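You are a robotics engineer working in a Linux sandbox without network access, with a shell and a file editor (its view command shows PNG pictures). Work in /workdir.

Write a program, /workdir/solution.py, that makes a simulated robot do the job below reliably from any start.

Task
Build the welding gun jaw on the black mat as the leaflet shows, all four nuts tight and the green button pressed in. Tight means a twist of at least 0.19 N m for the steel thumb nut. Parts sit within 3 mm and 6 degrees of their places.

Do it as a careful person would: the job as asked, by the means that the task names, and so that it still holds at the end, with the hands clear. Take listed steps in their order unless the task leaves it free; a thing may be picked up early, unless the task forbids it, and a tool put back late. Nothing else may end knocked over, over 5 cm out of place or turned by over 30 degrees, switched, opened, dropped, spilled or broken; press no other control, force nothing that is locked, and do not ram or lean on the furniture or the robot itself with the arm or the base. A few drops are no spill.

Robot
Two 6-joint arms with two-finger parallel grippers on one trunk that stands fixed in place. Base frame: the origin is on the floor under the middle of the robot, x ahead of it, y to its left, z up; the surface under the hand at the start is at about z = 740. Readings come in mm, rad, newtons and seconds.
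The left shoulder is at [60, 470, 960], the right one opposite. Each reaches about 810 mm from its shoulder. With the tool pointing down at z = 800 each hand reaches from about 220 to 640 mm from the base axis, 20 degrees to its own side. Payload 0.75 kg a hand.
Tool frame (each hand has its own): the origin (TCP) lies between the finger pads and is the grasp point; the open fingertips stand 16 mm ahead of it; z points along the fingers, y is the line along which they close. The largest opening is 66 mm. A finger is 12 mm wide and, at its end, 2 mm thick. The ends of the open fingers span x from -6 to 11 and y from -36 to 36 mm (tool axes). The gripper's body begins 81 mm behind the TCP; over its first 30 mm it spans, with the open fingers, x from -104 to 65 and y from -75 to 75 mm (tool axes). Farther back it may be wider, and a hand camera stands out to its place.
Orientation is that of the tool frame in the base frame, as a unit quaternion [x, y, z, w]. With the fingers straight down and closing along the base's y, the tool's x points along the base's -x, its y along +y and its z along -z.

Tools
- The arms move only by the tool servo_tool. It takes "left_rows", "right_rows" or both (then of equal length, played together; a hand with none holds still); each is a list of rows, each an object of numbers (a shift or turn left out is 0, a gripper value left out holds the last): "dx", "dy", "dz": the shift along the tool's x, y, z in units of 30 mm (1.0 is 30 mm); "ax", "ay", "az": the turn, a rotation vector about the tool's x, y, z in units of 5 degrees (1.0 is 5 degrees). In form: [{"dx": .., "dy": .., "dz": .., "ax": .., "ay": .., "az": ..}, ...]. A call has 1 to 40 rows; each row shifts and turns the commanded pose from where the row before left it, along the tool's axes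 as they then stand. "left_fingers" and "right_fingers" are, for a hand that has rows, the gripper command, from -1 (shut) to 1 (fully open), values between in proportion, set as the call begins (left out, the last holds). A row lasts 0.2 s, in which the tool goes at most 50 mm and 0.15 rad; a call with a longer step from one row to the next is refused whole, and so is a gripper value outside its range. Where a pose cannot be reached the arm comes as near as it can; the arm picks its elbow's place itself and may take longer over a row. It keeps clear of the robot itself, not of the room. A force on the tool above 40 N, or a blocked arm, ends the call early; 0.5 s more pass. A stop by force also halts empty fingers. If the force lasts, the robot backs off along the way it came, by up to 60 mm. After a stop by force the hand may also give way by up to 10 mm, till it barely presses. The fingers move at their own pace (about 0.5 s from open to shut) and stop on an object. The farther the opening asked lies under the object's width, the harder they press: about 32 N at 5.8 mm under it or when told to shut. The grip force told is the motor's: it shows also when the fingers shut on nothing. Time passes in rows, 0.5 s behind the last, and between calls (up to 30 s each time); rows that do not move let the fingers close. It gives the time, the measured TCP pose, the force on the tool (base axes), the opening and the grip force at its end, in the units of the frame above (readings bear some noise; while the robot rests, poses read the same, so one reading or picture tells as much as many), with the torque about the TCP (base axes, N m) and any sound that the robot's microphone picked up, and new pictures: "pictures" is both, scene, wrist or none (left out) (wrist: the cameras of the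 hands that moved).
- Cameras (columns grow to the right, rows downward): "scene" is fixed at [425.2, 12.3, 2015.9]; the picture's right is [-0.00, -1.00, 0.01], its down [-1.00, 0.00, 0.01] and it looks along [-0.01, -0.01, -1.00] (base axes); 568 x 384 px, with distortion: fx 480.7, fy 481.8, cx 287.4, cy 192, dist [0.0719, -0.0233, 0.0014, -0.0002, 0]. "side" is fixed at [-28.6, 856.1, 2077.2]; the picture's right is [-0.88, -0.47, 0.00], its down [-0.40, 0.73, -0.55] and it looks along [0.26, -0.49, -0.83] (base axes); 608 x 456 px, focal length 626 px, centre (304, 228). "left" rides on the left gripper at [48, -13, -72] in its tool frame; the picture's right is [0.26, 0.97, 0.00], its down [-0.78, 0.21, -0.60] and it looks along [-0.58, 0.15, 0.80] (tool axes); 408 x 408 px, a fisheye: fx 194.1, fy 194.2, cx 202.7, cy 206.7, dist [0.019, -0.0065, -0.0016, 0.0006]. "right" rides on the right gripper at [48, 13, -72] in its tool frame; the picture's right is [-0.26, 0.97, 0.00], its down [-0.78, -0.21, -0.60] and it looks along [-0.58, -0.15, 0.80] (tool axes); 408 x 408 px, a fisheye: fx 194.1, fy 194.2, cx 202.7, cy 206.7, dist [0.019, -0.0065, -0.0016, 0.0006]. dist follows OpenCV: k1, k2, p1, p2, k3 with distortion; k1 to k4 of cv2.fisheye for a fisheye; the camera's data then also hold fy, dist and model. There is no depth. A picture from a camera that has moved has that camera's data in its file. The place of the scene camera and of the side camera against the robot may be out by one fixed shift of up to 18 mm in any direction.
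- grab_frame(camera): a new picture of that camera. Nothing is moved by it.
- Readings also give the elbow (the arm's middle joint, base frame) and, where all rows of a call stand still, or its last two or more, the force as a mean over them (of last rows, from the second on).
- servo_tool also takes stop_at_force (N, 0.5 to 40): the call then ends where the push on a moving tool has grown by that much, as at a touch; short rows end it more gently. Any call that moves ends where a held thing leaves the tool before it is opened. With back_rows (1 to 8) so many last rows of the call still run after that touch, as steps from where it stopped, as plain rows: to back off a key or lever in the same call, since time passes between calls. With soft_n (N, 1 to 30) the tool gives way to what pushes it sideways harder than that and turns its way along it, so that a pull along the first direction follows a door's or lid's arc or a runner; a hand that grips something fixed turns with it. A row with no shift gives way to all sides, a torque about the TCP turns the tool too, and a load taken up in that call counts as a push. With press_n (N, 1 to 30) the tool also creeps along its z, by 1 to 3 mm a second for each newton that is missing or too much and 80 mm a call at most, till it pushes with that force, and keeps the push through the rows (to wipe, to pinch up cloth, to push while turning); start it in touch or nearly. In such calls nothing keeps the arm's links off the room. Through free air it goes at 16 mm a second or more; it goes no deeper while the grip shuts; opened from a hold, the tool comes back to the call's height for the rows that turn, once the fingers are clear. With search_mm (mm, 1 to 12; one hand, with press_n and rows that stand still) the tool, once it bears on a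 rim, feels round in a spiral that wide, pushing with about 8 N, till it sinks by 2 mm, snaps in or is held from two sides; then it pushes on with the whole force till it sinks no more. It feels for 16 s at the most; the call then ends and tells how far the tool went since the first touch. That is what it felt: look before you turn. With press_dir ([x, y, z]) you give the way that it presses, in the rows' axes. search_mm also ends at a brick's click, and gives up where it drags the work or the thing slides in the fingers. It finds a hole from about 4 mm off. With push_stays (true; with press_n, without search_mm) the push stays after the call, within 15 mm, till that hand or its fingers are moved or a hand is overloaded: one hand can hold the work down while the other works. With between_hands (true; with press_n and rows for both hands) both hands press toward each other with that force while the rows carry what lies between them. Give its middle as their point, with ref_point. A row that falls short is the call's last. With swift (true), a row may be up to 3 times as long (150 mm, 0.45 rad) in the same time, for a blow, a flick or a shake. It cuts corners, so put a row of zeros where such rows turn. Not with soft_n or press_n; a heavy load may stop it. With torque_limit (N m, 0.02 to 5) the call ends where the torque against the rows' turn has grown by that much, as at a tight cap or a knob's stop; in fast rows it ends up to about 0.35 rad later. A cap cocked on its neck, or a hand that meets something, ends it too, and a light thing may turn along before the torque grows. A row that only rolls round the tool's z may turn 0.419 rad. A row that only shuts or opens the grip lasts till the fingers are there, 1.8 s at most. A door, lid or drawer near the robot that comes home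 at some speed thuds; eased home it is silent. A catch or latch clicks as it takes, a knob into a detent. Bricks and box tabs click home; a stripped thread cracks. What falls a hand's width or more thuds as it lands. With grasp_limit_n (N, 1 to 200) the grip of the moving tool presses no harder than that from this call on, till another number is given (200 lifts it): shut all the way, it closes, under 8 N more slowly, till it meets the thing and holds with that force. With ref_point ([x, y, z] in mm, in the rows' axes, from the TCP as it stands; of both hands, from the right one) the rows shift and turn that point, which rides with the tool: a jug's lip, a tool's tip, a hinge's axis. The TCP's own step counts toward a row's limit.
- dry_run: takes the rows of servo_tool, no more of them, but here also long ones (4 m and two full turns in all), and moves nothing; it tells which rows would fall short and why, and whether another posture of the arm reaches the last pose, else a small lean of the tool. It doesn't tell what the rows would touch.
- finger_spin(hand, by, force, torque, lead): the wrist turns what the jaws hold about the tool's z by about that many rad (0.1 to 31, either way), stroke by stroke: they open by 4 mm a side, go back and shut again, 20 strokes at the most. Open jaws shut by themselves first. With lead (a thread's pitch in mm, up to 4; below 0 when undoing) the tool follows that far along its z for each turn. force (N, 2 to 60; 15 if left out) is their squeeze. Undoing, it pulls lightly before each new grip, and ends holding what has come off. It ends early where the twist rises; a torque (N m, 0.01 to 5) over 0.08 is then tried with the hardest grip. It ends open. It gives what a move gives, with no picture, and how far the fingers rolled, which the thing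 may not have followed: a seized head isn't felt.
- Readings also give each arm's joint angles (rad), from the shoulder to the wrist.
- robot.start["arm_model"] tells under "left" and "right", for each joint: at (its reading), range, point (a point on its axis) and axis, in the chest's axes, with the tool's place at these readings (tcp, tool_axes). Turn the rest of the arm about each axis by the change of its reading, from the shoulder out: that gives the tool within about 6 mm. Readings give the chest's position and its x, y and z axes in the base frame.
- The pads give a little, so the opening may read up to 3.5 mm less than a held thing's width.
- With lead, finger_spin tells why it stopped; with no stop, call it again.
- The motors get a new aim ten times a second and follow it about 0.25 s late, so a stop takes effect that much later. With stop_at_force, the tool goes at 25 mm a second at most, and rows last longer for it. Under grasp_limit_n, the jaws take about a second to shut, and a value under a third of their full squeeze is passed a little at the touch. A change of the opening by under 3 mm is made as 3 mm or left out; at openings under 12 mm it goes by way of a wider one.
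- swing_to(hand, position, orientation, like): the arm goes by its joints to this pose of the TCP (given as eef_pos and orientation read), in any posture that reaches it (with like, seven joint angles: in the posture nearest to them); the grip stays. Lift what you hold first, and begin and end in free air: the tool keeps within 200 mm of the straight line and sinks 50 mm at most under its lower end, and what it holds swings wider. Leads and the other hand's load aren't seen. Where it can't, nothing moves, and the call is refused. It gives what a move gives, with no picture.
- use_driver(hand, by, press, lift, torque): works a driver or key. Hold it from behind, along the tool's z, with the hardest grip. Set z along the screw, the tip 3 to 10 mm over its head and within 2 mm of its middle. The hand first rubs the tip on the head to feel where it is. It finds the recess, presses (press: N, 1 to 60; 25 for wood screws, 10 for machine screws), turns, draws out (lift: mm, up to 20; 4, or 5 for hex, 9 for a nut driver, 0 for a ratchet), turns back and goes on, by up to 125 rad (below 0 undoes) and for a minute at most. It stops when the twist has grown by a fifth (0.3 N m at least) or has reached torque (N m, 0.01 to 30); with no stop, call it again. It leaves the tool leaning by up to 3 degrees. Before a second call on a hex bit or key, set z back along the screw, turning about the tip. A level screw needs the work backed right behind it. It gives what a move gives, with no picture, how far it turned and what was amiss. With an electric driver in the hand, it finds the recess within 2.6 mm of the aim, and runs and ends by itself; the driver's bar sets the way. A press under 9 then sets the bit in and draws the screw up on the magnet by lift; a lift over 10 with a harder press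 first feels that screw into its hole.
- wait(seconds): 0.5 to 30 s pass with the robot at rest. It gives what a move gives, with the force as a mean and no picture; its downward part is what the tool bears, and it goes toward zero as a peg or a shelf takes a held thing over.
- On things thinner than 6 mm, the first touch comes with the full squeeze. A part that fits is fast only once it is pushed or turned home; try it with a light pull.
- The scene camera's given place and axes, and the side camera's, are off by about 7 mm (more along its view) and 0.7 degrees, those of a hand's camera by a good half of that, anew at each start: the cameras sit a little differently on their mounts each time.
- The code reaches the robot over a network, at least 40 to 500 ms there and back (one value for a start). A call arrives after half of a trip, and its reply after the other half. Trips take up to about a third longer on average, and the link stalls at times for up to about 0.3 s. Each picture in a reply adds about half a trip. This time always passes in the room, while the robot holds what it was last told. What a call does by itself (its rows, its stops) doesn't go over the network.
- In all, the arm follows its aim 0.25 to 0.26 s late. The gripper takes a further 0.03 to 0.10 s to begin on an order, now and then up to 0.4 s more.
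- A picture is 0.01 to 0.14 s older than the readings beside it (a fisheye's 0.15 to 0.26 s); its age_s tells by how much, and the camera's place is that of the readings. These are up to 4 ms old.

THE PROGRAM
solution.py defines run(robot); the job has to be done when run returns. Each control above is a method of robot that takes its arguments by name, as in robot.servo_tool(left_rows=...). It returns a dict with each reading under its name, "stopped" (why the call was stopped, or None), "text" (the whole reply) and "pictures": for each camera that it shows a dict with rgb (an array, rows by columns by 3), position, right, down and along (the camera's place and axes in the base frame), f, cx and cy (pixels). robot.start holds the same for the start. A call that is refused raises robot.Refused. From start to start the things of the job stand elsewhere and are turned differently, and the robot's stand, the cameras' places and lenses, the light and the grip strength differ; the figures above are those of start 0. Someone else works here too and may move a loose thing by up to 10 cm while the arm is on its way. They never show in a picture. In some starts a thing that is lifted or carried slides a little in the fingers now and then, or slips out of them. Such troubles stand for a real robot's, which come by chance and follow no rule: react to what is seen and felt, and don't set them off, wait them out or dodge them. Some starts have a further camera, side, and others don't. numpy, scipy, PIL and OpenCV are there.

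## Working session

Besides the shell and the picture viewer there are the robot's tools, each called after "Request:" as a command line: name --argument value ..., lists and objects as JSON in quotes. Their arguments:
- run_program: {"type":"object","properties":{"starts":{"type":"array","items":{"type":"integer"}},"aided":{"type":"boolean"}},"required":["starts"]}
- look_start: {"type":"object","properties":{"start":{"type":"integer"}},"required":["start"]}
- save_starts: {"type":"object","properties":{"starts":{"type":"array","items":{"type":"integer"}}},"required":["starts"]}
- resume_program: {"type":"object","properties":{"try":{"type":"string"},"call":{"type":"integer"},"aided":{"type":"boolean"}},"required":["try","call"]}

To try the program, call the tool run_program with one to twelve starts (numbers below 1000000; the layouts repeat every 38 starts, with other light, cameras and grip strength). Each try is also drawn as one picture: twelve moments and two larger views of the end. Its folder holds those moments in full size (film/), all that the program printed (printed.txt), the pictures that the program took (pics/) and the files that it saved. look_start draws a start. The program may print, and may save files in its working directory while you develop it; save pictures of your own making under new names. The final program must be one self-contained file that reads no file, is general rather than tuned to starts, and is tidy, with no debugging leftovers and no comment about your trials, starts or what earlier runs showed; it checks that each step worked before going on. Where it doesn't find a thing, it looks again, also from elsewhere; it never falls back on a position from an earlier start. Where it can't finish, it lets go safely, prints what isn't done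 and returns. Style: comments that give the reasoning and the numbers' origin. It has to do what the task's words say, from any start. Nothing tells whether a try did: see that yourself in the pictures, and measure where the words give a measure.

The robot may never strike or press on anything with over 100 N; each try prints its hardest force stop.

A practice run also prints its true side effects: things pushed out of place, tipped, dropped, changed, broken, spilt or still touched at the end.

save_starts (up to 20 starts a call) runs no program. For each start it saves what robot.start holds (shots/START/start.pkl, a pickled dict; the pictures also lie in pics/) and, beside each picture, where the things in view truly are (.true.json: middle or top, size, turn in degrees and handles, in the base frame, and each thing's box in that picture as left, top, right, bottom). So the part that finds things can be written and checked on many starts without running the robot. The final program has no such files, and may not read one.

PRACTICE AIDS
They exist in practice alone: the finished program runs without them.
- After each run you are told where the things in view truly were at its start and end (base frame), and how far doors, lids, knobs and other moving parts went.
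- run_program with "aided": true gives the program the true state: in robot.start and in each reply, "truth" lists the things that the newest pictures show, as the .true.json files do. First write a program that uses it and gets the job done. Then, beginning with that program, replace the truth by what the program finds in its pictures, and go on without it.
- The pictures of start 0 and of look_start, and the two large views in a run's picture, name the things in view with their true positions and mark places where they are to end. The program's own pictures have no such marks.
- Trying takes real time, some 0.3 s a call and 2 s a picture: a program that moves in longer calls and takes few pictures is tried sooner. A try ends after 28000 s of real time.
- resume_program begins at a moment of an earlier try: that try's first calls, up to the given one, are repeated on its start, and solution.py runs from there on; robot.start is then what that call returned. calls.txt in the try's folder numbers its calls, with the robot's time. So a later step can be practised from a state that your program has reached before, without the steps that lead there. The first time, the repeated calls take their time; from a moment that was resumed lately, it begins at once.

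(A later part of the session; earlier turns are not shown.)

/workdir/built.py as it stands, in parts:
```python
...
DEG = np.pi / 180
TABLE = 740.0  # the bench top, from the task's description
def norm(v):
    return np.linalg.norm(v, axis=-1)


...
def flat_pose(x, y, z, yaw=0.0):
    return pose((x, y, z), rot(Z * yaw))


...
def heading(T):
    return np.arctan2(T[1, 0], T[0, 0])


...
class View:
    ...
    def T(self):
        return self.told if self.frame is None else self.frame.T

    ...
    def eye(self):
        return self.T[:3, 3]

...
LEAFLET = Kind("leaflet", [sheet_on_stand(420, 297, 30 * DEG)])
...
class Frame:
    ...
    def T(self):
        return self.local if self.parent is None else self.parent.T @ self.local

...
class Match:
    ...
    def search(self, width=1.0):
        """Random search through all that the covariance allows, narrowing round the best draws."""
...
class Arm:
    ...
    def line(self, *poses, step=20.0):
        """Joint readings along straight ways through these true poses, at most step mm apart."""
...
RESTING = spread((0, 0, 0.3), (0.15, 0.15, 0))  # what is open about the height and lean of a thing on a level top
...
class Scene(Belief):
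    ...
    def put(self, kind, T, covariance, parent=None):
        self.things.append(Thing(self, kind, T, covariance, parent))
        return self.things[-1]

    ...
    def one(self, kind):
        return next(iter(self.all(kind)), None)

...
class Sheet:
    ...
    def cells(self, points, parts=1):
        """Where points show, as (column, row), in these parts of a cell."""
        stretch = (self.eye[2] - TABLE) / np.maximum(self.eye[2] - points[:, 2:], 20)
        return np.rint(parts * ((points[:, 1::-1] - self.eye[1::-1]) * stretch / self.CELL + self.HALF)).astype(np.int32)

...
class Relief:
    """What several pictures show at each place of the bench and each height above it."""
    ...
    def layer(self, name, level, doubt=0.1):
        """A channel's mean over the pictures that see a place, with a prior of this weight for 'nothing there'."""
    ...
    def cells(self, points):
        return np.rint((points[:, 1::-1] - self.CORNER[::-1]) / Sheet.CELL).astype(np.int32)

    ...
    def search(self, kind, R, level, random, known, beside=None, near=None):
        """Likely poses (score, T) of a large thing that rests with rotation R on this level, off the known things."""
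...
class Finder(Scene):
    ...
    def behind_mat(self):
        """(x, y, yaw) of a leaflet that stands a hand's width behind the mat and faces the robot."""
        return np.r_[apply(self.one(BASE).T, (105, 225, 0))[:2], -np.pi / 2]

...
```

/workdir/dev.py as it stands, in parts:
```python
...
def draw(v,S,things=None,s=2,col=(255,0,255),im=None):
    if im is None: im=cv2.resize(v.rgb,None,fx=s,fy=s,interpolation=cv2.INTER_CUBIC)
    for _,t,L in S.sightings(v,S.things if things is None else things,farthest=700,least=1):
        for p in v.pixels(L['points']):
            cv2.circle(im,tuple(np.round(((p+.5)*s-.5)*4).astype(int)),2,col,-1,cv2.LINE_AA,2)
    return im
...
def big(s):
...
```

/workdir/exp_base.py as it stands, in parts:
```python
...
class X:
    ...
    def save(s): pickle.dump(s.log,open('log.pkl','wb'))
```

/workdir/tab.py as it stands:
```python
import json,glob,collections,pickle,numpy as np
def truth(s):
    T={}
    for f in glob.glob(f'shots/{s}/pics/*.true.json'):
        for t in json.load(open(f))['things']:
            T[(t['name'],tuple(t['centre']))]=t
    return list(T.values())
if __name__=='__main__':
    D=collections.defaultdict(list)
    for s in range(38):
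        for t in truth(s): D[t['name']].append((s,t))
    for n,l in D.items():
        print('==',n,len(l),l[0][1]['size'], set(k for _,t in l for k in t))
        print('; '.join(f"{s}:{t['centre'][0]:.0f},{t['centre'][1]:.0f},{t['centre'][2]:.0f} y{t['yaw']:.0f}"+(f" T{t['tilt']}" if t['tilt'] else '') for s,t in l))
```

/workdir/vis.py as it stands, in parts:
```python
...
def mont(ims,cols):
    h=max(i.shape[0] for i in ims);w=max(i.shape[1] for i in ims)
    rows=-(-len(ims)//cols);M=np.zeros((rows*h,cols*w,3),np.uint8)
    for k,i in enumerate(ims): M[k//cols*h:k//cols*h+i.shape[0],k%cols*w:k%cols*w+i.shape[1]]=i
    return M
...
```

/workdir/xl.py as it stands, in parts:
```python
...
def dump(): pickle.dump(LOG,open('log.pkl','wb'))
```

```bash
cd /workdir; sed -n 256,500p src/j_build.py
```

```text
        scene, again = self.scene, self.surveys % 2 == 1
        self.surveys += 1
        for arm in self.arms:
            arm.swing(arm.tool.solve(self.home(arm)))
        for arm in self.arms:
            for T in self.stations(arm, again):
                q = arm.tool.readings_for(T)
                arm.follow(np.linspace(arm.q, q, int(abs(q - arm.q).max() / 0.12) + 2)[1:], picture=True, opening=OPEN)
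                scene.take(arm, arm.reply["pictures"].pop(arm.side))
            arm.swing(arm.tool.solve(self.home(arm)))
            views = [view for view in scene.views if view.arm is arm]
            arm.wood = wood_colour(views)
            if not arm.calibrated:
                arm.calibrated = any(scene.calibrate(views[k:k + 2]) for k in range(0, len(views) - 1, 2))
        if not scene.find_furniture():
            raise Trouble("the base plate was not found")
        # The mat lies under the plate and the leaflet stands behind it, also where they don't show well.
        x, y, yaw = scene.behind_mat()
        for kind, T in ((MAT, self.base.T @ pose((124.5, 49.5, -2.2))), (LEAFLET, flat_pose(x, y, TABLE, yaw))):
            if scene.lacking([kind]):
                scene.put(kind, T, RESTING).sure = False
        scene.find_small(Relief(scene.views))
        scene.drop_views()
        self.found_at = inverse(scene.one(MAT).T) @ self.base.T
        # A large thing that hasn't been found is one that the hands can't keep clear of.
        self.lost = [(kind, None) for kind in scene.lacking((TRAY, STRAIGHT, HOOKED, CYLINDER, TOP))]
        return True

    def seat_stop(self, seat, base=None):
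        lift = (LONG if seat.kind not in (PIN, BUTTON) else seat.gates[0]) + 6 - seat.T[2, 3]
        raised = apply(seat.tipped, seat.T[:3, 3])[2] - seat.T[2, 3] + 1 if seat.on and base is None else 0
        return Stop(seat.kind, (self.base.T if base is None else base) @ shifted(seat.T, raised * Z), lift, seat.drop, True)

    def next_leg(self, thing, seat):
        """A leg that takes a part towards its seat, or (with no seat) out of the way; or else a part that has to go first.

        Parts go by way of the bench where they have to be turned over or change hands.
        """
        planner = Planner(self.scene, self.arms, thing)
        goals = [self.seat_stop(seat)] if seat else planner.spots(thing.middle)
        riders = [] if thing.kind in SMALL else planner.riders(thing.T) + planner.riders(goals[0].T)
        if riders:
            return None, riders[0]
        spots = []
        for grace in (0, 1.5, 3):
            leg = planner.plan(goals, spots, grace=grace)
            if seat and not spots and (not leg or leg["cost"] > 2.3):
                spots = planner.spots((thing.middle + self.base.middle) / 2)
                leg = planner.plan(goals, spots, grace=grace)
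            if leg:
                blockers = leg["start"]["blockers"] | leg["end"]["blockers"] if seat else ()
                return leg, min(blockers, key=lambda other: norm(other.middle - thing.middle), default=None)
        raise Trouble(f"there is no way to move the {thing.kind.name}")

    def carry(self, thing, seat=None):
        """Picks a part up and takes it one leg on."""
        self.examine(thing)
        leg, hindrance = self.next_leg(thing, seat)
        if hindrance:
            return self.carry(hindrance)
        arm, last = leg["arm"], leg["stop"].fussy
        self.close_on(thing, leg)
        self.take_hold(arm, thing)
        arm.follow(arm.line(shifted(arm.T, 35 * Z)), 15, picture=True, free=False)
        self.glance(arm)
        # A grip never turns out quite as planned, and has to be lived with.
        onward = Planner(self.scene, self.arms, thing).plan([self.seat_stop(seat) if last else leg["stop"]], (), self.held_grip(arm), [arm], 4)
        if not onward:
            self.set_aside(arm)
        elif last:
            self.fit(arm, seat, onward["end"])
        else:
            self.put_down(arm, onward["end"])

    def fit(self, arm, seat, end):
        fitting = Fitting(self, arm, seat, end)
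        fitting.approach()
        for gate in seat.gates:
            fitting.enter(gate)
        fitting.lower()
        seat.place = seat.tipped @ fitting.place
        thing = self.let_go(arm, end["opening"], self.base)
        thing.reset(seat.place, about_middle(thing.kind, seat.place, thing.wobble((0.4, 0.4, 1.5), 1 if seat.steady else 1.5)), self.base)
        seat.thing, thing.built = thing, True
        self.base.loosen(4 * self.JOSTLED)
        arm.follow(arm.line(shifted(arm.T, 25 * Z)), 15, picture=True, free=False)

    def check(self, seat):
        """Makes sure that a part that has been let go sits in its place; if not, it counts as loose again."""
        thing = seat.thing
        seen = self.track(thing, [self.look(self.busy, thing)]) or self.track(thing, self.look_round(thing), 0.4)
        self.scene.drop_views()
        off = apply(thing.local, thing.shape.middle) - apply(seat.place, thing.shape.middle)
        if seen and norm(off[:2]) < 4 and off[2] < 4:
            thing.sure = seat.steady
            return
        seat.thing, thing.built = None, False
        thing.hang_on(None)
        raise Trouble(f"the {seat.kind.name} does not sit right")

    def press(self, seat):
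        """Pushes the button home with the shut fingertips."""
        button = seat.thing
        tips = [pose(Z * BUTTON.height, rot(Y * lean * DEG) @ DOWN) @ pose((-PAD_X, 0, -TIP_Z)) for lean in range(-45, 46, 3)]
        grips = dict(T=np.array(tips), width=np.zeros(len(tips)), cost=np.zeros(len(tips)))
        leg = Planner(self.scene, self.arms, button).plan([Stop(BUTTON, button.T, 15, 0, True)], (), grips, grace=2)
        if not leg:
            raise Trouble("no hand can press the button")
        arm, tool = leg["arm"], inverse(self.base.T) @ leg["end"]["tool"]
        self.travel(arm, self.base.T @ tool, picture=True, opening=0)
        for above in (5, -2):
            self.glance(arm)
            arm.follow(arm.line(shifted(self.base.T @ tool, above * Z)), 6, picture=True, free=above > 0)
        self.glance(arm)
        for force in (12, 20, 30):
            if "snap" in arm.push(force)["text"]:
                break
        arm.follow(arm.line(shifted(arm.T, 25 * Z)), 15, picture=True, opening=OPEN, free=False)
        button.loosen(spread((0, 0, 2), 0))
        seen = self.track(button, [self.look(arm, button)])
        self.scene.drop_views()
        if not seen or button.local[2, 3] > seat.home + 1.5:
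            raise Trouble("the button has not gone in")

    def tighten(self, seat):
        seat.twist = Screwing(self, seat).tighten()
        return True

    def work_at(self, seat):
        """Does the next thing that one step of the leaflet needs, and tells whether that was the last."""
        if not seat.thing:
            spare = [thing for thing in self.scene.all(seat.kind) if not thing.built]
            nearest = min(spare, key=lambda thing: norm(thing.middle - self.base.middle), default=None)
            self.carry(nearest or self.search(seat.kind), seat)
            return False
        self.check(seat)
        if seat.kind is NUT:
            self.tighten(seat)
        if seat.kind is BUTTON:
            self.press(seat)
        seat.done = True
        return True

    def workplace(self):
        """Where the base plate has to be for the hands to reach all seats: as it lies, if that will do."""
        large = [seat for seat in self.seats if seat.kind in (STRAIGHT, HOOKED, CYLINDER, TOP)]

        def efforts(base):
            stops = [self.seat_stop(seat, base) for seat in large]
            for stop, seat in zip(stops, large):
                stop.rate(self.arms, Planner.grips(seat.kind))
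            return np.array([stop.best.min() for stop in stops])

        if efforts(self.base.T).max() < 1.4:
            return None
        ground = Ground([thing for thing in self.scene.things if thing is not self.base and not thing.built and thing.kind not in SMALL])
        loose = Ground([thing for thing in self.scene.all(*SMALL) if not thing.built])
        arms = np.vstack([apply(seat.T, seat.kind.shape.cloud[::4]) for seat in large[:2]])
        best = (np.inf, None)
        for x, y, turn in itertools.product(range(-45, 136, 15), (0, -15, -30, -45), (-12, 0, 12)):
            T = self.base.T @ flat_pose(x + 60, y + 50, 0, turn * DEG) @ pose((-60, -50, 0))
            swept = np.vstack([apply(nudged(self.base.T, share * gap(self.base.T, T)), BASE.shape.cloud[::4]) for share in (0.25, 0.5, 0.75, 1)])
            if max(ground.under(np.vstack([swept, apply(T, arms)]), 7).max(), loose.under(swept, 5).max()) < TABLE + 4:
                # Each mm that the plate hangs over the mat's edge (25 mm off at the left and the front) counts extra.
                cost = efforts(T).sum() + 0.003 * np.hypot(x, y) + 0.01 * (abs(turn) + max(-x - 25, 0) + max(-y - 25, 0))
                best = min(best, (cost, T), key=lambda entry: entry[0])
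        return best[1]

    def slide(self, handle, goal, within):
        """Draws the base plate to a pose on the mat by a part that sits on it. Tells whether it has got within so many mm."""
        base, mat = self.base, self.scene.one(MAT)
        miss = lambda: norm((apply(mat.T @ goal, BASE.shape.cloud) - base.cloud)[:, :2]).max()
        if miss() < within:
            return True
        leg = Planner(self.scene, self.arms, handle).plan([Stop(handle.kind, mat.T @ goal @ handle.local, 10, 80)])
        if not leg:
            raise Trouble("no hand can slide the base plate")
        arm, level = leg["arm"], np.array([1, 1, 0, 0, 0, 1])
        self.close_on(handle, leg)
        first, lag = arm.T, 3
        try:
            base.hang_on(arm.tool)
            for _ in range(12):
                # The plate's friction keeps the soft arm behind its aim, so the aim lies that much beyond the goal.
                lacks = gap(arm.T, mat.T @ goal @ inverse(base.T) @ arm.T) * level
                lead = np.r_[lag * unit(lacks[:3]), np.clip(3 * lacks[3:], -3 * DEG, 3 * DEG)]
                aim = nudged(first, gap(first, arm.T) * level + lacks + lead)
                arm.follow(arm.line(aim), 10, picture=True, free=False)
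                lag = min(norm(gap(arm.T, aim)[:2]), 15)
                base.loosen(spread(1.5, 1))
                self.glance(arm)
                if miss() < 0.6 * within:
                    break
            arm.follow([arm.q], free=False)
        finally:
            base.hang_on(None)
            base.reset(flat_pose(*base.T[:2, 3], (mat.T @ goal)[2, 3], heading(base.T)), RESTING + 4 * self.JOSTLED)
        arm.servo([{}] * 3, opening=leg["start"]["opening"])
        arm.follow(arm.line(shifted(arm.T, 25 * Z)), 15, picture=True, free=False)
        self.glance(arm)
        return miss() < within

    def build(self):
        if not self.base:
            self.persist(self.survey, patience=3)
        for before, seat in zip([None] + self.seats, self.seats):
            # The first strip is the first part by which a hand can both draw and turn the plate.
            if seat.kind is STRAIGHT and not seat.thing and (place := self.workplace()) is not None:
                self.persist(self.slide, before.thing, inverse(self.scene.one(MAT).T) @ place, 6, patience=3)
            # A nut eases off a little while the others draw the plate down, so all get a second turn.
            if seat.kind is BUTTON and not seat.thing:
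                for other in self.seats:
                    if other.kind is NUT:
                        self.persist(self.tighten, other)
            if not seat.done:
                self.persist(self.work_at, seat)
        self.persist(self.slide, self.scene.one(TOP), self.found_at, 2.3, patience=2)

    def leave(self):
        """Empties the busy hand, if need be, and takes it away from the work."""
        try:
            self.persist(lambda: self.park() or True, patience=3)
        except Trouble as trouble:
            print("The hand could not be parked:", trouble)

    def undone(self):
        return [f"{seat.kind.name} (step {k})" for k, seat in enumerate(self.seats, 1)
                if not seat.done or seat.kind is NUT and seat.twist < Screwing.TIGHT]
```

```bash
cd /workdir; for f in t20.py t31.py sim.py t33.py ck.py dev.py aid.py ed.py lg.sh; do echo "=== $f"; cat $f; done; ls runs | tail -20; ls runs/012_start0 | head; du -sh runs shots; df -h . | tail -1
```

```text
=== t20.py
from dev import *
import tab
OFF={STRIP:('brown insulating strip',(0,0,3)),STRAIGHT:('straight copper arm',(127.5,7.5,9)),HOOKED:('hooked copper arm',(37.5,22,9)),CYLINDER:('small air cylinder',(61,0,14)),TOP:('blue handle plate',(61.5,51,20))}
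NAME={WHITE_WASHER:'white thrust washer',BROWN_WASHER:'brown insulating washer',BUSH:'brass pivot bush',SLEEVE:'white insulating sleeve',SPACER:'black spacer',PIN:'steel link pin',BUTTON:'green trigger button'}
for s in map(int,sys.argv[1:]):
    t=time.time();S,arms,d=big(s);T=tab.truth(s);out=[];t1=time.time()
    S.find_small(Relief(S.views))
    for th in S.things:
        tilt=angle_between(th.T[:3,2],Z)/DEG
        if th.kind in OFF:
            n,o=OFF[th.kind];p=apply(th.T,o);tr=min((x for x in T if x['name']==n),key=lambda x:norm(x['centre']-p))
            if th.share<.78 or norm(p-tr['centre'])>8 or tilt>1.5: out.append(f"{th.kind.name[:5]} {th.share:.2f} e{norm(p-tr['centre']):.0f} t{tilt:.0f}")
        if th.kind in NAME:
            e=min([norm(x['centre']-th.middle) for x in T if x['name']==NAME[th.kind]]+[999])
            if e>9 or th.merit<22 or th.share<.55 or tilt>8: out.append(f"{'WRONG ' if e>9 else ''}{th.kind.name.split()[1]} m{th.merit:.0f} {th.share:.2f} e{e:.0f} t{tilt:.0f}")
        if th.kind is NUT: out.append(f"N m{th.merit:.0f} {th.share:.2f} z{th.middle[2]-740:.0f} t{tilt:.0f}")
    l=S.one(LEAFLET) or S.one(TRAY);r=S.one(RACK)
    print(s,f'{t1-t:.0f}+{time.time()-t1:.0f}s leaf {l.share:.2f}',(l.T[:2,3]-S.one(MAT).middle[:2]).round(),'rack',r and round(float(r.share),2),'LACK',[k.name for k in S.lacking(SMALL)],'\n    ',' | '.join(out),flush=True)
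    ims=[]
    for th in S.all(*SMALL):
        if th.kind in(WHITE_WASHER,BROWN_WASHER): continue
        for v in (S.facing(th,S.views,2)*2)[:2]:
            c=v.pixels(th.middle);im=draw(v,S,[th],s=3);ims.append(cv2.getRectSubPix(im,(90,90),tuple(map(float,c*3+1))))
    vis.save(f's{s}',vis.mont(ims,20))
=== t31.py
from dev import *
import tab
NAME={WHITE_WASHER:'white thrust washer',BROWN_WASHER:'brown insulating washer',BUSH:'brass pivot bush',SLEEVE:'white insulating sleeve',SPACER:'black spacer',PIN:'steel link pin',BUTTON:'green trigger button'}
for s in map(int,sys.argv[1:]):
    S,arms,d=big(s);T=tab.truth(s);R=Relief(S.views)
    o=S.oddities;keep=[]
    S.oddities=lambda *a:keep.append(o(*a)) or keep[0]
    S.find_small(R)
    off=np.median([min((x['centre']-t.middle for x in T if x['name']==NAME[t.kind]),key=norm) for t in S.all(*NAME) if any(x['name']==NAME[t.kind] for x in T)],0)
    print(s,'unknown',len(S.unknown),'odd',len(keep[0]),off)
    for k,n in NAME.items():
        for x in T:
            if x['name']==n and all(norm(x['centre']-off-t.middle)>9 for t in S.all(k)):
                p=x['centre']-off
                near=[(i,round(float(w),2),round(norm((q-p)[:2]))) for i,(w,q) in enumerate(keep[0]) if norm((q-p)[:2])<22]
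                ans=[(a[2].name.split()[1],round(float(a[0])),round(float(a[1]),2),round(norm(apply(a[3],a[2].shape.middle)-p))) for a in S.answers if norm((apply(a[3],a[2].shape.middle)-p)[:2])<20]
                print('   MISS',n,x['centre'],'odd',near,'unk rank',[i for i,q in enumerate(S.unknown) if norm((q-p)[:2])<20],ans)
    im=np.clip(R.gather([sh.rgb.astype(np.float32)*sh.weight[...,None] for sh in R.sheets],8)/(R.layer('seen',8)[...,None]+1e-3),0,255).astype(np.uint8)
    im=cv2.resize(im,None,fx=2,fy=2)
    for i,q in enumerate(S.unknown): c=tuple(map(int,2*R.cells(q[None])[0]));cv2.circle(im,c,9,(255,0,0),1);cv2.putText(im,str(i),(c[0]+8,c[1]),0,.4,(255,0,0))
    for t in S.all(*SMALL): c=tuple(map(int,2*R.cells(t.middle[None])[0]));cv2.circle(im,c,14,(0,255,0),1);cv2.putText(im,f'{t.kind.name.split()[1][:3]}{t.merit:.0f}',(c[0]+12,c[1]+12),0,.4,(0,90,0))
    cv2.polylines(im,[2*R.cells(S.bench)],True,(0,0,255))
    vis.save(f's{s}',im[:,150:])
=== sim.py
"""offline planning test on the true layouts: python3 sim.py seed layouts.."""
from dev import *
import tab,built
exec(open('aid.py').read())
F=Fake(0)
NAME={BUSH:'brass pivot bush',SLEEVE:'white insulating sleeve',SPACER:'black spacer',PIN:'steel link pin',BUTTON:'green trigger button'}
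def make(s,seed):
    rng=np.random.default_rng(seed*100+s);B=Builder(F);S=B.scene;T=tab.truth(s);from_truth(S,T)
    base=B.base.T;x0=base[0,3]-205;y0=base[1,3]
    S.bench=np.array([(max(x0,165),y0-700,740),(x0+640,y0-700,740),(x0+640,y0+560,740),(max(x0,165),y0+560,740)],float)
    x,y,yaw=S.behind_mat();S.put(LEAFLET,flat_pose(x,y,TABLE,yaw),RESTING)
    st=S.all(STRIP)
    if len(st)==2: S.put(RACK,flat_pose(*(st[0].middle+st[1].middle)[:2]/2,740,heading(st[0].T)),RESTING)
    for t in T:
        if t['tilt']:
            k={v:k for k,v in NAME.items()}.get(t['name']) or {'small air cylinder':CYLINDER,'brown insulating strip':STRIP}[t['name']]
            R=rot(Z*(rng.uniform(0,6.3) if k.profile else t['yaw']*DEG))@(rot(Y*t['tilt']*DEG) if k.profile else np.eye(3))
            S.put(k,k.resting(R,*t['centre'][:2],max(t['foot_top_z'][0],740)),RESTING)
    for k in S.lacking(MOVABLE):
        while 1:
            p=np.array([rng.uniform(x0+20,x0+430),rng.uniform(y0-130,y0+400),740]);G=Ground(S.things)
            pts=p+np.vstack([[0,0,0],13*circle(Z,8)]);h=G.under(pts,0)
            if h.max()-h.min()<1 and h.max()<760 and abs(h.max()-742)>1 and abs(h.max()-750)>1.5 and norm(p[:2]-(60,470))<760: break
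        R=k.rests[rng.choice(len(k.rests),p=[.7,.1,.2])] if k is NUT else np.eye(3)
        S.put(k,k.resting(rot(Z*rng.uniform(0,6.3))@R,*p[:2],h.max()),RESTING)
    for t in S.all(*MOVABLE): t.local=shifted(t.local,rng.normal(size=3)*(1,1,.5))
    return B,rng
def play(s,seed,verbose=False):
    B,rng=make(s,seed);S=B.scene;out=[];t0=time.time()
    for i,seat in enumerate(B.seats):
        if seat.kind is STRAIGHT:
            p=B.workplace()
            if p is not None:
                d=gap(B.base.T,p);ok=Planner(S,B.arms,B.seats[4].thing).plan([Stop(STRIP,p@B.seats[4].thing.local,10,80)])
                out.append(f"slide{d[0]:.0f},{d[1]:.0f},{d[5]/DEG:.0f}{'' if ok else ' **NOSLIDE**'}");home=B.base.T;B.base.local=p
        notes=[]
        for n in range(8):
            thing=min((t for t in S.all(seat.kind) if not t.built),key=lambda t:norm(t.middle-B.base.middle));st=seat
            try:
                while 1:
                    leg,h=B.next_leg(thing,st)
                    if not h: break
                    thing,st=h,None
            except Trouble as e:
                notes.append(f'**NONE {thing.kind.name} {thing.middle.round().astype(int).tolist()} y{heading(thing.T)/DEG:.0f} t{np.arccos(thing.T[2,2])/DEG:.0f}**')
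                if verbose: return B,thing,st
                if st is None: S.forget(thing);S.put(thing.kind,thing.kind.resting(np.eye(3),400,650+0*n,740),RESTING);continue
                leg=None;break
            tl=lambda e:np.arccos(-e['tool'][2,2])/DEG
            if leg['stop'].fussy:
                if tl(leg['end'])>32 or leg['stop'].grace: notes.append(f"{leg['arm'].side[0]}{tl(leg['end']):.0f}"+(f"g{leg['stop'].grace}" if leg['stop'].grace else ''))
                break
            notes.append(('via' if st else 'clear '+thing.kind.name.split()[1])+(f"g{leg['stop'].grace}" if leg['stop'].grace else ''))
            thing.local=shifted(leg['end']['part'],rng.normal(size=3)*(3,3,.5))
        else: notes.append('**ENDLESS**');thing=min((t for t in S.all(seat.kind) if not t.built),key=lambda t:norm(t.middle-B.base.middle))
        seat.place=seat.tipped@seat.T;thing.reset(seat.place,RESTING,B.base);thing.built=True;seat.thing=thing
        if seat.kind is TOP:
            for o in B.seats[5:9]: o.thing.local=o.T
        if seat.kind is NUT:
            try:
                sc=Screwing(B,seat);arc=(sc.turns[0]-sc.turns[-1])/DEG
                if arc<120: notes.append(f'arc{arc:.0f}')
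            except Trouble: notes.append('**NOTURN**')
            thing.local=shifted(thing.local,-8*Z)
        if notes: out.append(f"{i}{seat.kind.name.split()[1][:3]}:"+','.join(notes))
    if any(o.startswith('slide') for o in out) and not Planner(S,B.arms,S.one(TOP)).plan([Stop(TOP,home@S.one(TOP).local,10,80)]): out.append('**NOBACK**')
    print(s,B.base.T[:2,3].round().astype(int),' '.join(out),f'{time.time()-t0:.0f}s',flush=True)
if __name__=='__main__':
    for s in map(int,sys.argv[2:]): play(s,int(sys.argv[1]))
=== t33.py
from ck import *
def why(B,thing,seat):
    P=Planner(B.scene,B.arms,thing);G=P.grips(thing.kind)
    for name,st in (('start',Stop(thing.kind,thing.T)),('goal',B.seat_stop(seat))):
        st.rate(B.arms,G)
        print(name,thing.T[:3,3].round(),round(heading(thing.T)/DEG),'finite by arm',np.isfinite(st.best).sum(1),'of',len(G['T']))
        for a in range(2):
            rows=[]
            for g in np.argsort(st.best[a])[:40]:
                if np.isfinite(st.best[a,g]):
                    k=st.costs[a,g].argmin();pts,w=P.fixed.wants(B.arms[a],st.tools[g,k],(G['width'][g],G['width'][g]+7))
                    rows.append((round(float(w.max()),1),round(np.arccos(-st.tools[g,k,2,2])/DEG),pts[w.argmax()].round().tolist()))
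            print('   ',a,sorted(rows)[:4])
        if not np.isfinite(st.best).any():
            for a in B.arms:
                sl=a.tool.slack(st.tools);g,k=np.unravel_index(sl.argmax(),sl.shape);print('   best slack',sl.max()/DEG,a.tool.solve(st.tools[g,k])/DEG)
B=load('036_start20');why(B,B.scene.one(HOOKED),B.seats[6])
B=load('036_start7');why(B,B.scene.one(TOP),B.seats[12])
B=load('036_start0');why(B,min(B.scene.all(WHITE_WASHER),key=lambda t:t.middle[2]),B.seats[3])
why(B,max(B.scene.all(WHITE_WASHER),key=lambda t:t.middle[2]),B.seats[3])
=== ck.py
"""from ck import * ; B=load('013_start20',call) : offline access to a checkpoint with the present sources"""
import glob,os
os.environ.setdefault('OPENBLAS_NUM_THREADS','1')
exec(compile(''.join(open(f).read() for f in sorted(glob.glob('/workdir/src/*.py')))+open('/workdir/dv.py').read(),'all','exec'))
import sys as _s;Dev.log=_s.stdout
import vis
def load(run,call=None):
    fs=sorted(glob.glob(f'/workdir/runs/{run}*/ck_{call or "*"}_*.pkl'),key=lambda f:int(f.split('ck_')[1].split('_')[0]))
    u=UP(open(fs[-1],'rb'));u.robot=None;B=u.load()[0];upgrade(B);return B
=== dev.py
import glob,pickle,json,sys,time,os
os.environ.setdefault('OPENBLAS_NUM_THREADS','1')
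def _load():
    src=''.join(open(f).read() for f in sorted(glob.glob('/workdir/src/*.py')))
    if not os.path.exists('/workdir/built.py') or open('/workdir/built.py').read()!=src: open('/workdir/built.py','w').write(src)
_load()
from built import *
import vis
np.set_printoptions(precision=2,suppress=True,linewidth=170)
def draw(v,S,things=None,s=2,col=(255,0,255),im=None):
    if im is None: im=cv2.resize(v.rgb,None,fx=s,fy=s,interpolation=cv2.INTER_CUBIC)
    for _,t,L in S.sightings(v,S.things if things is None else things,farthest=700,least=1):
        for p in v.pixels(L['points']):
            cv2.circle(im,tuple(np.round(((p+.5)*s-.5)*4).astype(int)),2,col,-1,cv2.LINE_AA,2)
    return im
def rect(v,T,x0,x1,y0,y1,z=0,res=0.25,grid=10):
    a,b=np.meshgrid(np.arange(x0,x1,res),np.arange(y1,y0,-res))
    P=apply(T,np.stack([a,b,a*0+z],-1));m=v.pixels(P).astype(np.float32)
    im=cv2.remap(v.rgb,m,None,cv2.INTER_CUBIC)
    if grid:
        for x in range(int(np.ceil(x0/grid))*grid,int(x1),grid):
            for y in range(int(np.ceil(y0/grid))*grid,int(y1),grid):
                cv2.circle(im,(int(round((x-x0)/res)),int(round((y1-y)/res))),2 if x or y else 4,(0,255,0) if x%(5*grid) or y%(5*grid) else (255,0,0),-1)
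    return im
class Fake:
    def __init__(s,n): s.start=pickle.load(open(f'/workdir/shots/{n}/start.pkl','rb')) if isinstance(n,int) else n
def survey_data(s):
    return pickle.load(open(sorted(glob.glob(f'/workdir/runs/*_start{s}/survey.pkl'))[0],'rb'))
def replay(s):
    d=survey_data(s);S=Scene();F=Fake(d['start']);arms={h:Arm(F,S,h) for h in('left','right')}
    for side,r in d['log']:
        arms[side].read(r);S.take(arms[side],r['pictures'][side])
    return S,arms,d
def big(s):
    d=survey_data(s);S=Finder();F=Fake(d['start']);arms={h:Arm(F,S,h) for h in('left','right')}
    for side,r in d['log']:
        arms[side].read(r);S.take(arms[side],r['pictures'][side])
    for a in arms.values():
        vs=[v for v in S.views if v.arm is a];a.wood=wood_colour(vs);S.calibrate(vs[:2])
    assert S.find_furniture()
    for k in S.lacking((MAT,TRAY,STRAIGHT,HOOKED,TOP,STRIP,CYLINDER,RACK,LEAFLET)): print('   MISSING',k.name)
    return S,arms,d
=== aid.py
def from_truth(S,truth):
    T={}
    for t in truth: T.setdefault(t['name'],[]).append(t)
    w=max(T['white thrust washer'],key=lambda t:t['centre'][1])['centre']
    W=flat_pose(50*round((w[0]-30)/50)+30,50*round((w[1]-37)/50)+37,740,-90*DEG)
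    pl=lambda a,b:RESTING+spread((a,a,0),(0,0,b))
    S.put(TRAY,W@pose((75,-75,0)),pl(3,1));S.put(MAT,W@pose((392,-75.5,0)),pl(3,1));S.put(BASE,W@pose((267.5,-125,2.2)),pl(3,1)+spread((0,0,.7),0))
    for k,name,off in ((WHITE_WASHER,'white thrust washer',(0,0,-3)),(BROWN_WASHER,'brown insulating washer',(0,0,-2.5)),(STRIP,'brown insulating strip',(0,0,-3)),
      (STRAIGHT,'straight copper arm',(-127.5,-7.5,-9)),(HOOKED,'hooked copper arm',(-37.5,-22,-9)),(CYLINDER,'small air cylinder',(-61,0,-14)),(TOP,'blue handle plate',(-61.5,-51,-20)),
      (BUSH,'brass pivot bush',(0,0,-15)),(SLEEVE,'white insulating sleeve',(0,0,-15)),(SPACER,'black spacer',(0,0,-9)),(PIN,'steel link pin',(0,0,-11.3)),(BUTTON,'green trigger button',(0,0,-9))):
        for t in T.get(name,[]):
            if not t['tilt']: S.put(k,flat_pose(*t['centre'],t['yaw']*DEG)@pose(off),pl(1.5,1)+spread((0,0,.4),0))
=== ed.py
def sub(p,a,b,n=1):
    p=p if '/' in p or p.endswith('.py') else __import__('glob').glob(f'/workdir/src/{p}_*.py')[0]
    s=open(p).read();assert s.count(a)>=1,(p,a);assert n==0 or s.count(a)==1,('many',p,a);open(p,'w').write(s.replace(a,b))
def between(p,a,b,new):
    p=p if '/' in p or p.endswith('.py') else __import__('glob').glob(f'/workdir/src/{p}_*.py')[0]
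    s=open(p).read();i=s.index(a);j=s.index(b,i) if b else len(s);open(p,'w').write(s[:i]+new+s[j:])
=== lg.sh
#!/bin/bash
# lg.sh run [tail] [all]
f=$(ls -d runs/$1*|head -1)/log.txt
if [ -z "$3" ]; then grep -v '^\[[0-9]* [0-9]*s\]    o' $f | grep -v '^    \|~~~' | cut -c1-190 | tail -${2:-60}; else cut -c1-190 $f | tail -$2; fi
023_start1
024_start1
025_start1
026_start1
027_start1
028_start1
029_start1
030_start1
031_start1
032_start1
033_start1
034_start1
035_start1
036_start0
036_start12
036_start20
036_start29
036_start5
036_start7
037_start20
calls.txt
film
film.png
pics
printed.txt
solution.py
survey.pkl
1.4G	runs
136M	shots
/dev/vda        252G  3.7G   78G   5% /
```

```bash
cd /workdir; cat t32.py
```

```text
from dev import *
import tab
exec(open('aid.py').read())
for s in range(38):
    T=tab.truth(s);S=Scene();from_truth(S,T);out=[]
    for x in T:
        n=x['name'].split()[-1]
        if n in('sleeve','bush','spacer','pin','button'):
            c=np.array(x['centre']);foot=x['foot_top_z'][0]-740
            big=min(S.all(STRAIGHT,HOOKED,TRAY,TOP,BASE,CYLINDER),key=lambda t:t.shape.depth(apply(inverse(t.T),c[None]))[0])
            dd=big.shape.depth(apply(inverse(big.T),c[None]))[0]
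            if foot>1.5 or dd<8: out.append(f"{n} f{foot:.0f} t{x['tilt']} {big.kind.name[:5]}{apply(inverse(big.T),c)[:2].round().astype(int).tolist()}")
            elif x['tilt']>10 and n in('sleeve','bush','spacer'): out.append(f"{n} lies")
        elif x['tilt']>1 : out.append(f"**{x['name'].split()[0]} {n} tilt {x['tilt']}")
        elif n=='strip' and x['centre'][2]<750 or n=='washer' and x['centre'][2]<760: out.append(f'**{n} low')
    print(s,' | '.join(out))
```

```bash
cd /workdir; cp -r src src_bak3; (python3 t20.py 0 1 2 3 4 5 > o1.txt 2>&1 &); sleep 3; python3 t20.py 6 7 8 9 10 11 > o2.txt 2>&1; sleep 10; cat o1.txt o2.txt | cut -c1-260
```

```text
0 23+20s leaf 0.32 [171.  16.] rack 0.75 LACK [] 
     bush m71 0.72 e2 t90 | N m47 0.81 z8 t178 | N m32 0.80 z8 t0 | N m29 0.87 z7 t0 | N m21 0.40 z5 t179 | sleeve m21 0.95 e1 t0 | pin m11 0.84 e1 t1
1 24+21s leaf 0.81 [200.  40.] rack 0.65 LACK [] 
     N m87 0.82 z8 t1 | N m65 0.84 z8 t1 | N m40 0.81 z25 t1 | N m35 0.85 z23 t10 | spacer m5 0.70 e4 t1
2 22+19s leaf 0.75 [154.  14.] rack 0.74 LACK [] 
     N m70 0.93 z8 t1 | N m67 0.91 z8 t0 | sleeve m50 0.89 e5 t89 | N m38 0.67 z3 t3 | N m37 0.60 z9 t0 | button m29 0.88 e7 t64 | pin m22 0.95 e6 t1
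3 23+23s leaf 0.90 [186.  35.] rack 0.66 LACK [] 
     hooke 0.85 e9 t0 | WRONG washer m126 0.82 e10 t0 | N m98 0.96 z26 t1 | WRONG spacer m65 0.96 e10 t0 | WRONG button m56 0.98 e10 t2 | WRONG bush m41 0.93 e9 t0 | N m40 0.76 z26 t1 | N m38 0.93 z3 t1 | N m22 0.74 z26 t1 | sleeve m21 0.94 e6 t0 | washer m10 
4 22+19s leaf 0.97 [162.  21.] rack 0.7 LACK ['brass bush'] 
     N m65 0.83 z8 t180 | N m46 0.80 z26 t0 | N m36 0.67 z9 t1 | N m34 0.85 z8 t1 | spacer m20 0.91 e4 t1
5 22+21s leaf 0.93 [216. 144.] rack 0.83 LACK ['white sleeve', 'black spacer'] 
     air c 0.85 e3 t90 | N m76 0.95 z8 t1 | bush m71 0.91 e4 t89 | N m67 0.91 z8 t0 | N m55 0.93 z8 t1 | sleeve m16 0.99 e1 t2 | N m15 0.48 z10 t94 | washer m14 0.92 e2 t1
6 22+18s leaf 0.90 [173.  13.] rack 0.71 LACK [] 
     N m95 0.89 z8 t1 | N m88 0.82 z8 t1 | N m83 0.87 z8 t179 | N m82 0.92 z8 t1
   MISSING leaflet
7 25+17s leaf 0.73 [  1. 318.] rack 0.74 LACK ['brass bush'] 
     N m91 0.90 z8 t180 | N m71 0.84 z9 t0 | N m67 0.84 z26 t1 | N m27 0.82 z7 t0 | WRONG sleeve m19 0.70 e445 t84 | WRONG pin m15 0.53 e156 t77
8 23+20s leaf 0.83 [136.  46.] rack 0.64 LACK [] 
     brown 0.67 e5 t0 | N m80 0.87 z8 t1 | N m65 0.83 z7 t0 | button m53 0.69 e6 t178 | N m53 0.76 z7 t0 | N m51 0.80 z8 t1 | WRONG sleeve m8 0.70 e57 t101
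9 24+15s leaf 0.32 [173.  30.] rack 0.7 LACK [] 
     brown 0.78 e4 t0 | N m79 0.94 z9 t0 | N m76 0.96 z8 t1 | N m75 0.93 z9 t0 | WRONG washer m66 0.84 e10 t0 | WRONG washer m56 0.80 e10 t0 | WRONG button m44 0.99 e10 t1 | WRONG bush m37 0.93 e11 t1 | N m35 0.77 z12 t90 | WRONG spacer m30 0.93 e10 t0 | WRONG
10 23+19s leaf 0.83 [203. -13.] rack 0.45 LACK [] 
     brown 0.92 e11 t0 | brown 0.90 e9 t0 | N m79 0.87 z7 t0 | N m78 0.87 z26 t1 | N m63 0.90 z26 t0 | N m59 0.93 z7 t1
   MISSING leaflet
11 24+18s leaf 0.69 [  0. 318.] rack 0.71 LACK [] 
     hooke 0.90 e9 t0 | N m83 0.90 z8 t2 | N m80 0.83 z8 t1 | N m59 0.83 z8 t1 | N m51 0.84 z8 t1 | sleeve m19 0.96 e3 t0
```

```bash
cd /workdir; cat > t34.py <<'E'
from dev import *
ims=[]
for s in map(int,sys.argv[1:]):
    S,arms,d=big(s);R=Relief(S.views)
    x,y,yaw=S.behind_mat();print(s,'prior',x,y,[ (round(float(m),2),T[:2,3].round(),round(heading(T)/DEG)) for m,T in R.search(LEAFLET,np.eye(3),0,S.random,S.things,beside='wood',near=S.behind_mat())])
    L=S.one(LEAFLET) or S.put(LEAFLET,flat_pose(x,y,TABLE,yaw),RESTING)
    print('  ',L.T[:2,3],heading(L.T)/DEG)
    vs=[v for v in S.views if v.eye[0]>440 and abs(v.eye[1]-y)<260][:4]
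    ims+=[cv2.resize(draw(v,S,[L],s=2),None,fx=.5,fy=.5,interpolation=cv2.INTER_AREA) for v in (vs*2)[:4]]
vis.save('a',vis.mont(ims,4))
E
python3 t34.py 7 0
```

```text
   MISSING leaflet
7 prior 731.2441777476253 61.60672168020156 [(0.4, array([709.,  50.]), -98), (0.4, array([706.,  16.]), -98), (0.4, array([713.,  88.]), -94), (0.39, array([715., 138.]), -94), (0.38, array([698., -20.]), -100), (0.38, array([694.,  -0.]), -106)]
   [731.24  61.61] -90.0
0 prior 726.3754388077799 -36.760730593569534 [(0.42, array([710., -28.]), -89), (0.41, array([708.,  44.]), -92), (0.41, array([707.,  23.]), -89), (0.41, array([708., -48.]), -90), (0.39, array([706.,  -5.]), -100)]
   [728.63 -27.2 ] -90.9342148716282
```

View /workdir/v/a.png

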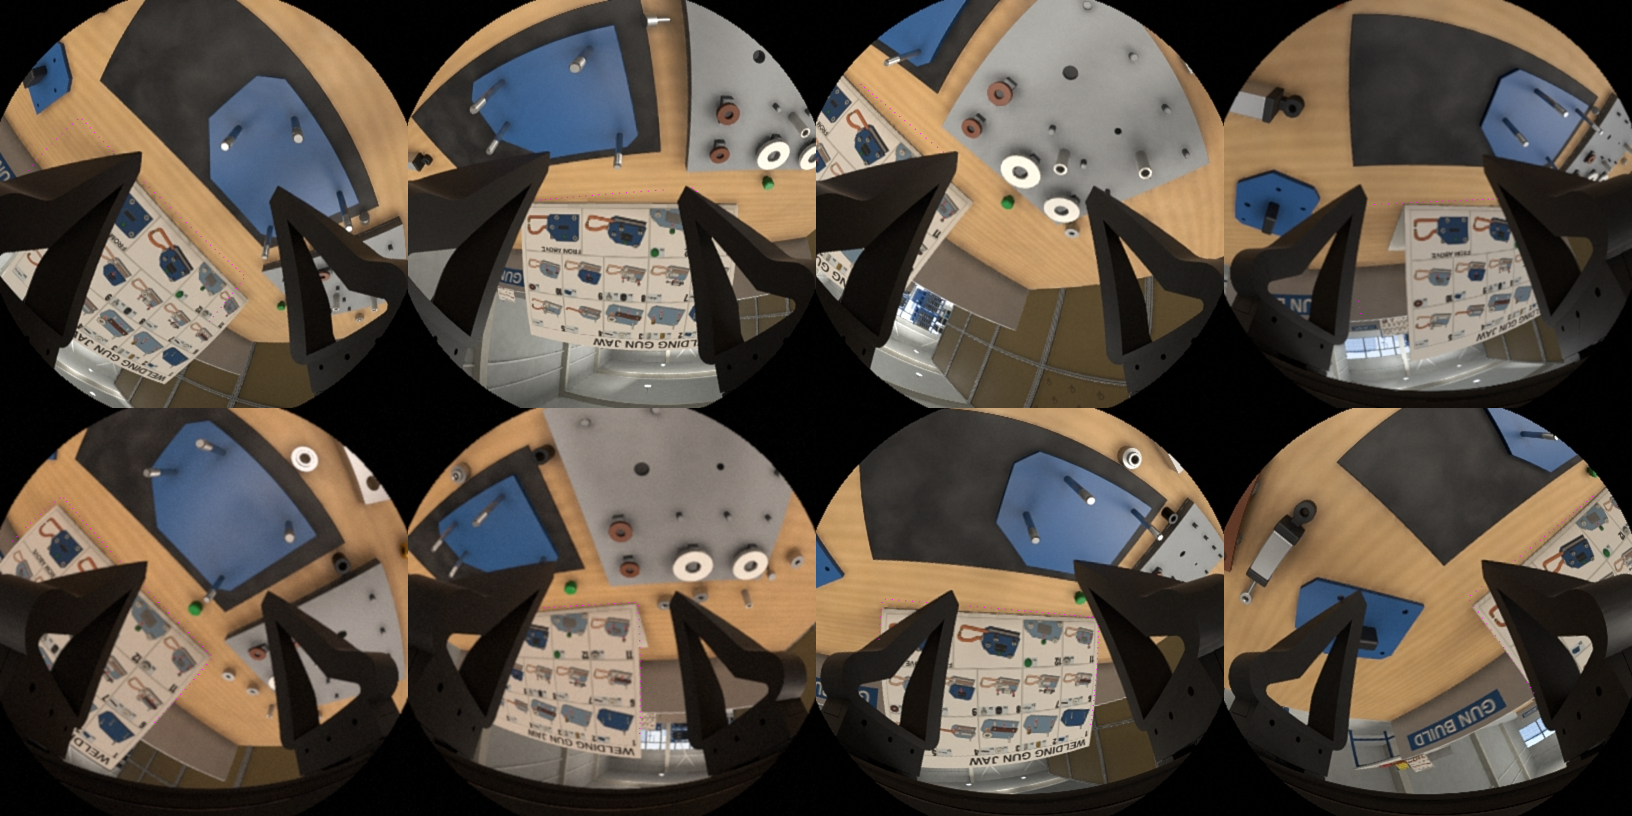

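```bash
cd /workdir; cat > t35.py <<'E'
from dev import *
ims=[]
for s in map(int,sys.argv[1:]):
    S,arms,d=big(s);R=Relief(S.views);pickle.dump((R.layer('wood',0),R.layer('paper',20),R.layer('seen',0),R.layer('edges',0)),open(f'lay{s}.pkl','wb'))
    x,y,yaw=S.behind_mat();c=R.cells(np.array([[x,y,0]]))[0]
    for L in (R.layer('wood',0),R.layer('paper',20),R.layer('seen',0)/3,norm(R.layer('edges',0))):
        im=np.clip(L[c[1]-70:c[1]+70,c[0]-180:c[0]+180]*255,0,255).astype(np.uint8);im=np.pad(im,((0,140-len(im)),(0,0)));im=cv2.cvtColor(im,cv2.COLOR_GRAY2RGB);cv2.line(im,(75,70),(285,70),(255,0,0));ims.append(im)
vis.save('a',vis.mont(ims,4))
E
python3 t35.py 7 0 11 9
```

```text
   MISSING leaflet
   MISSING leaflet
```

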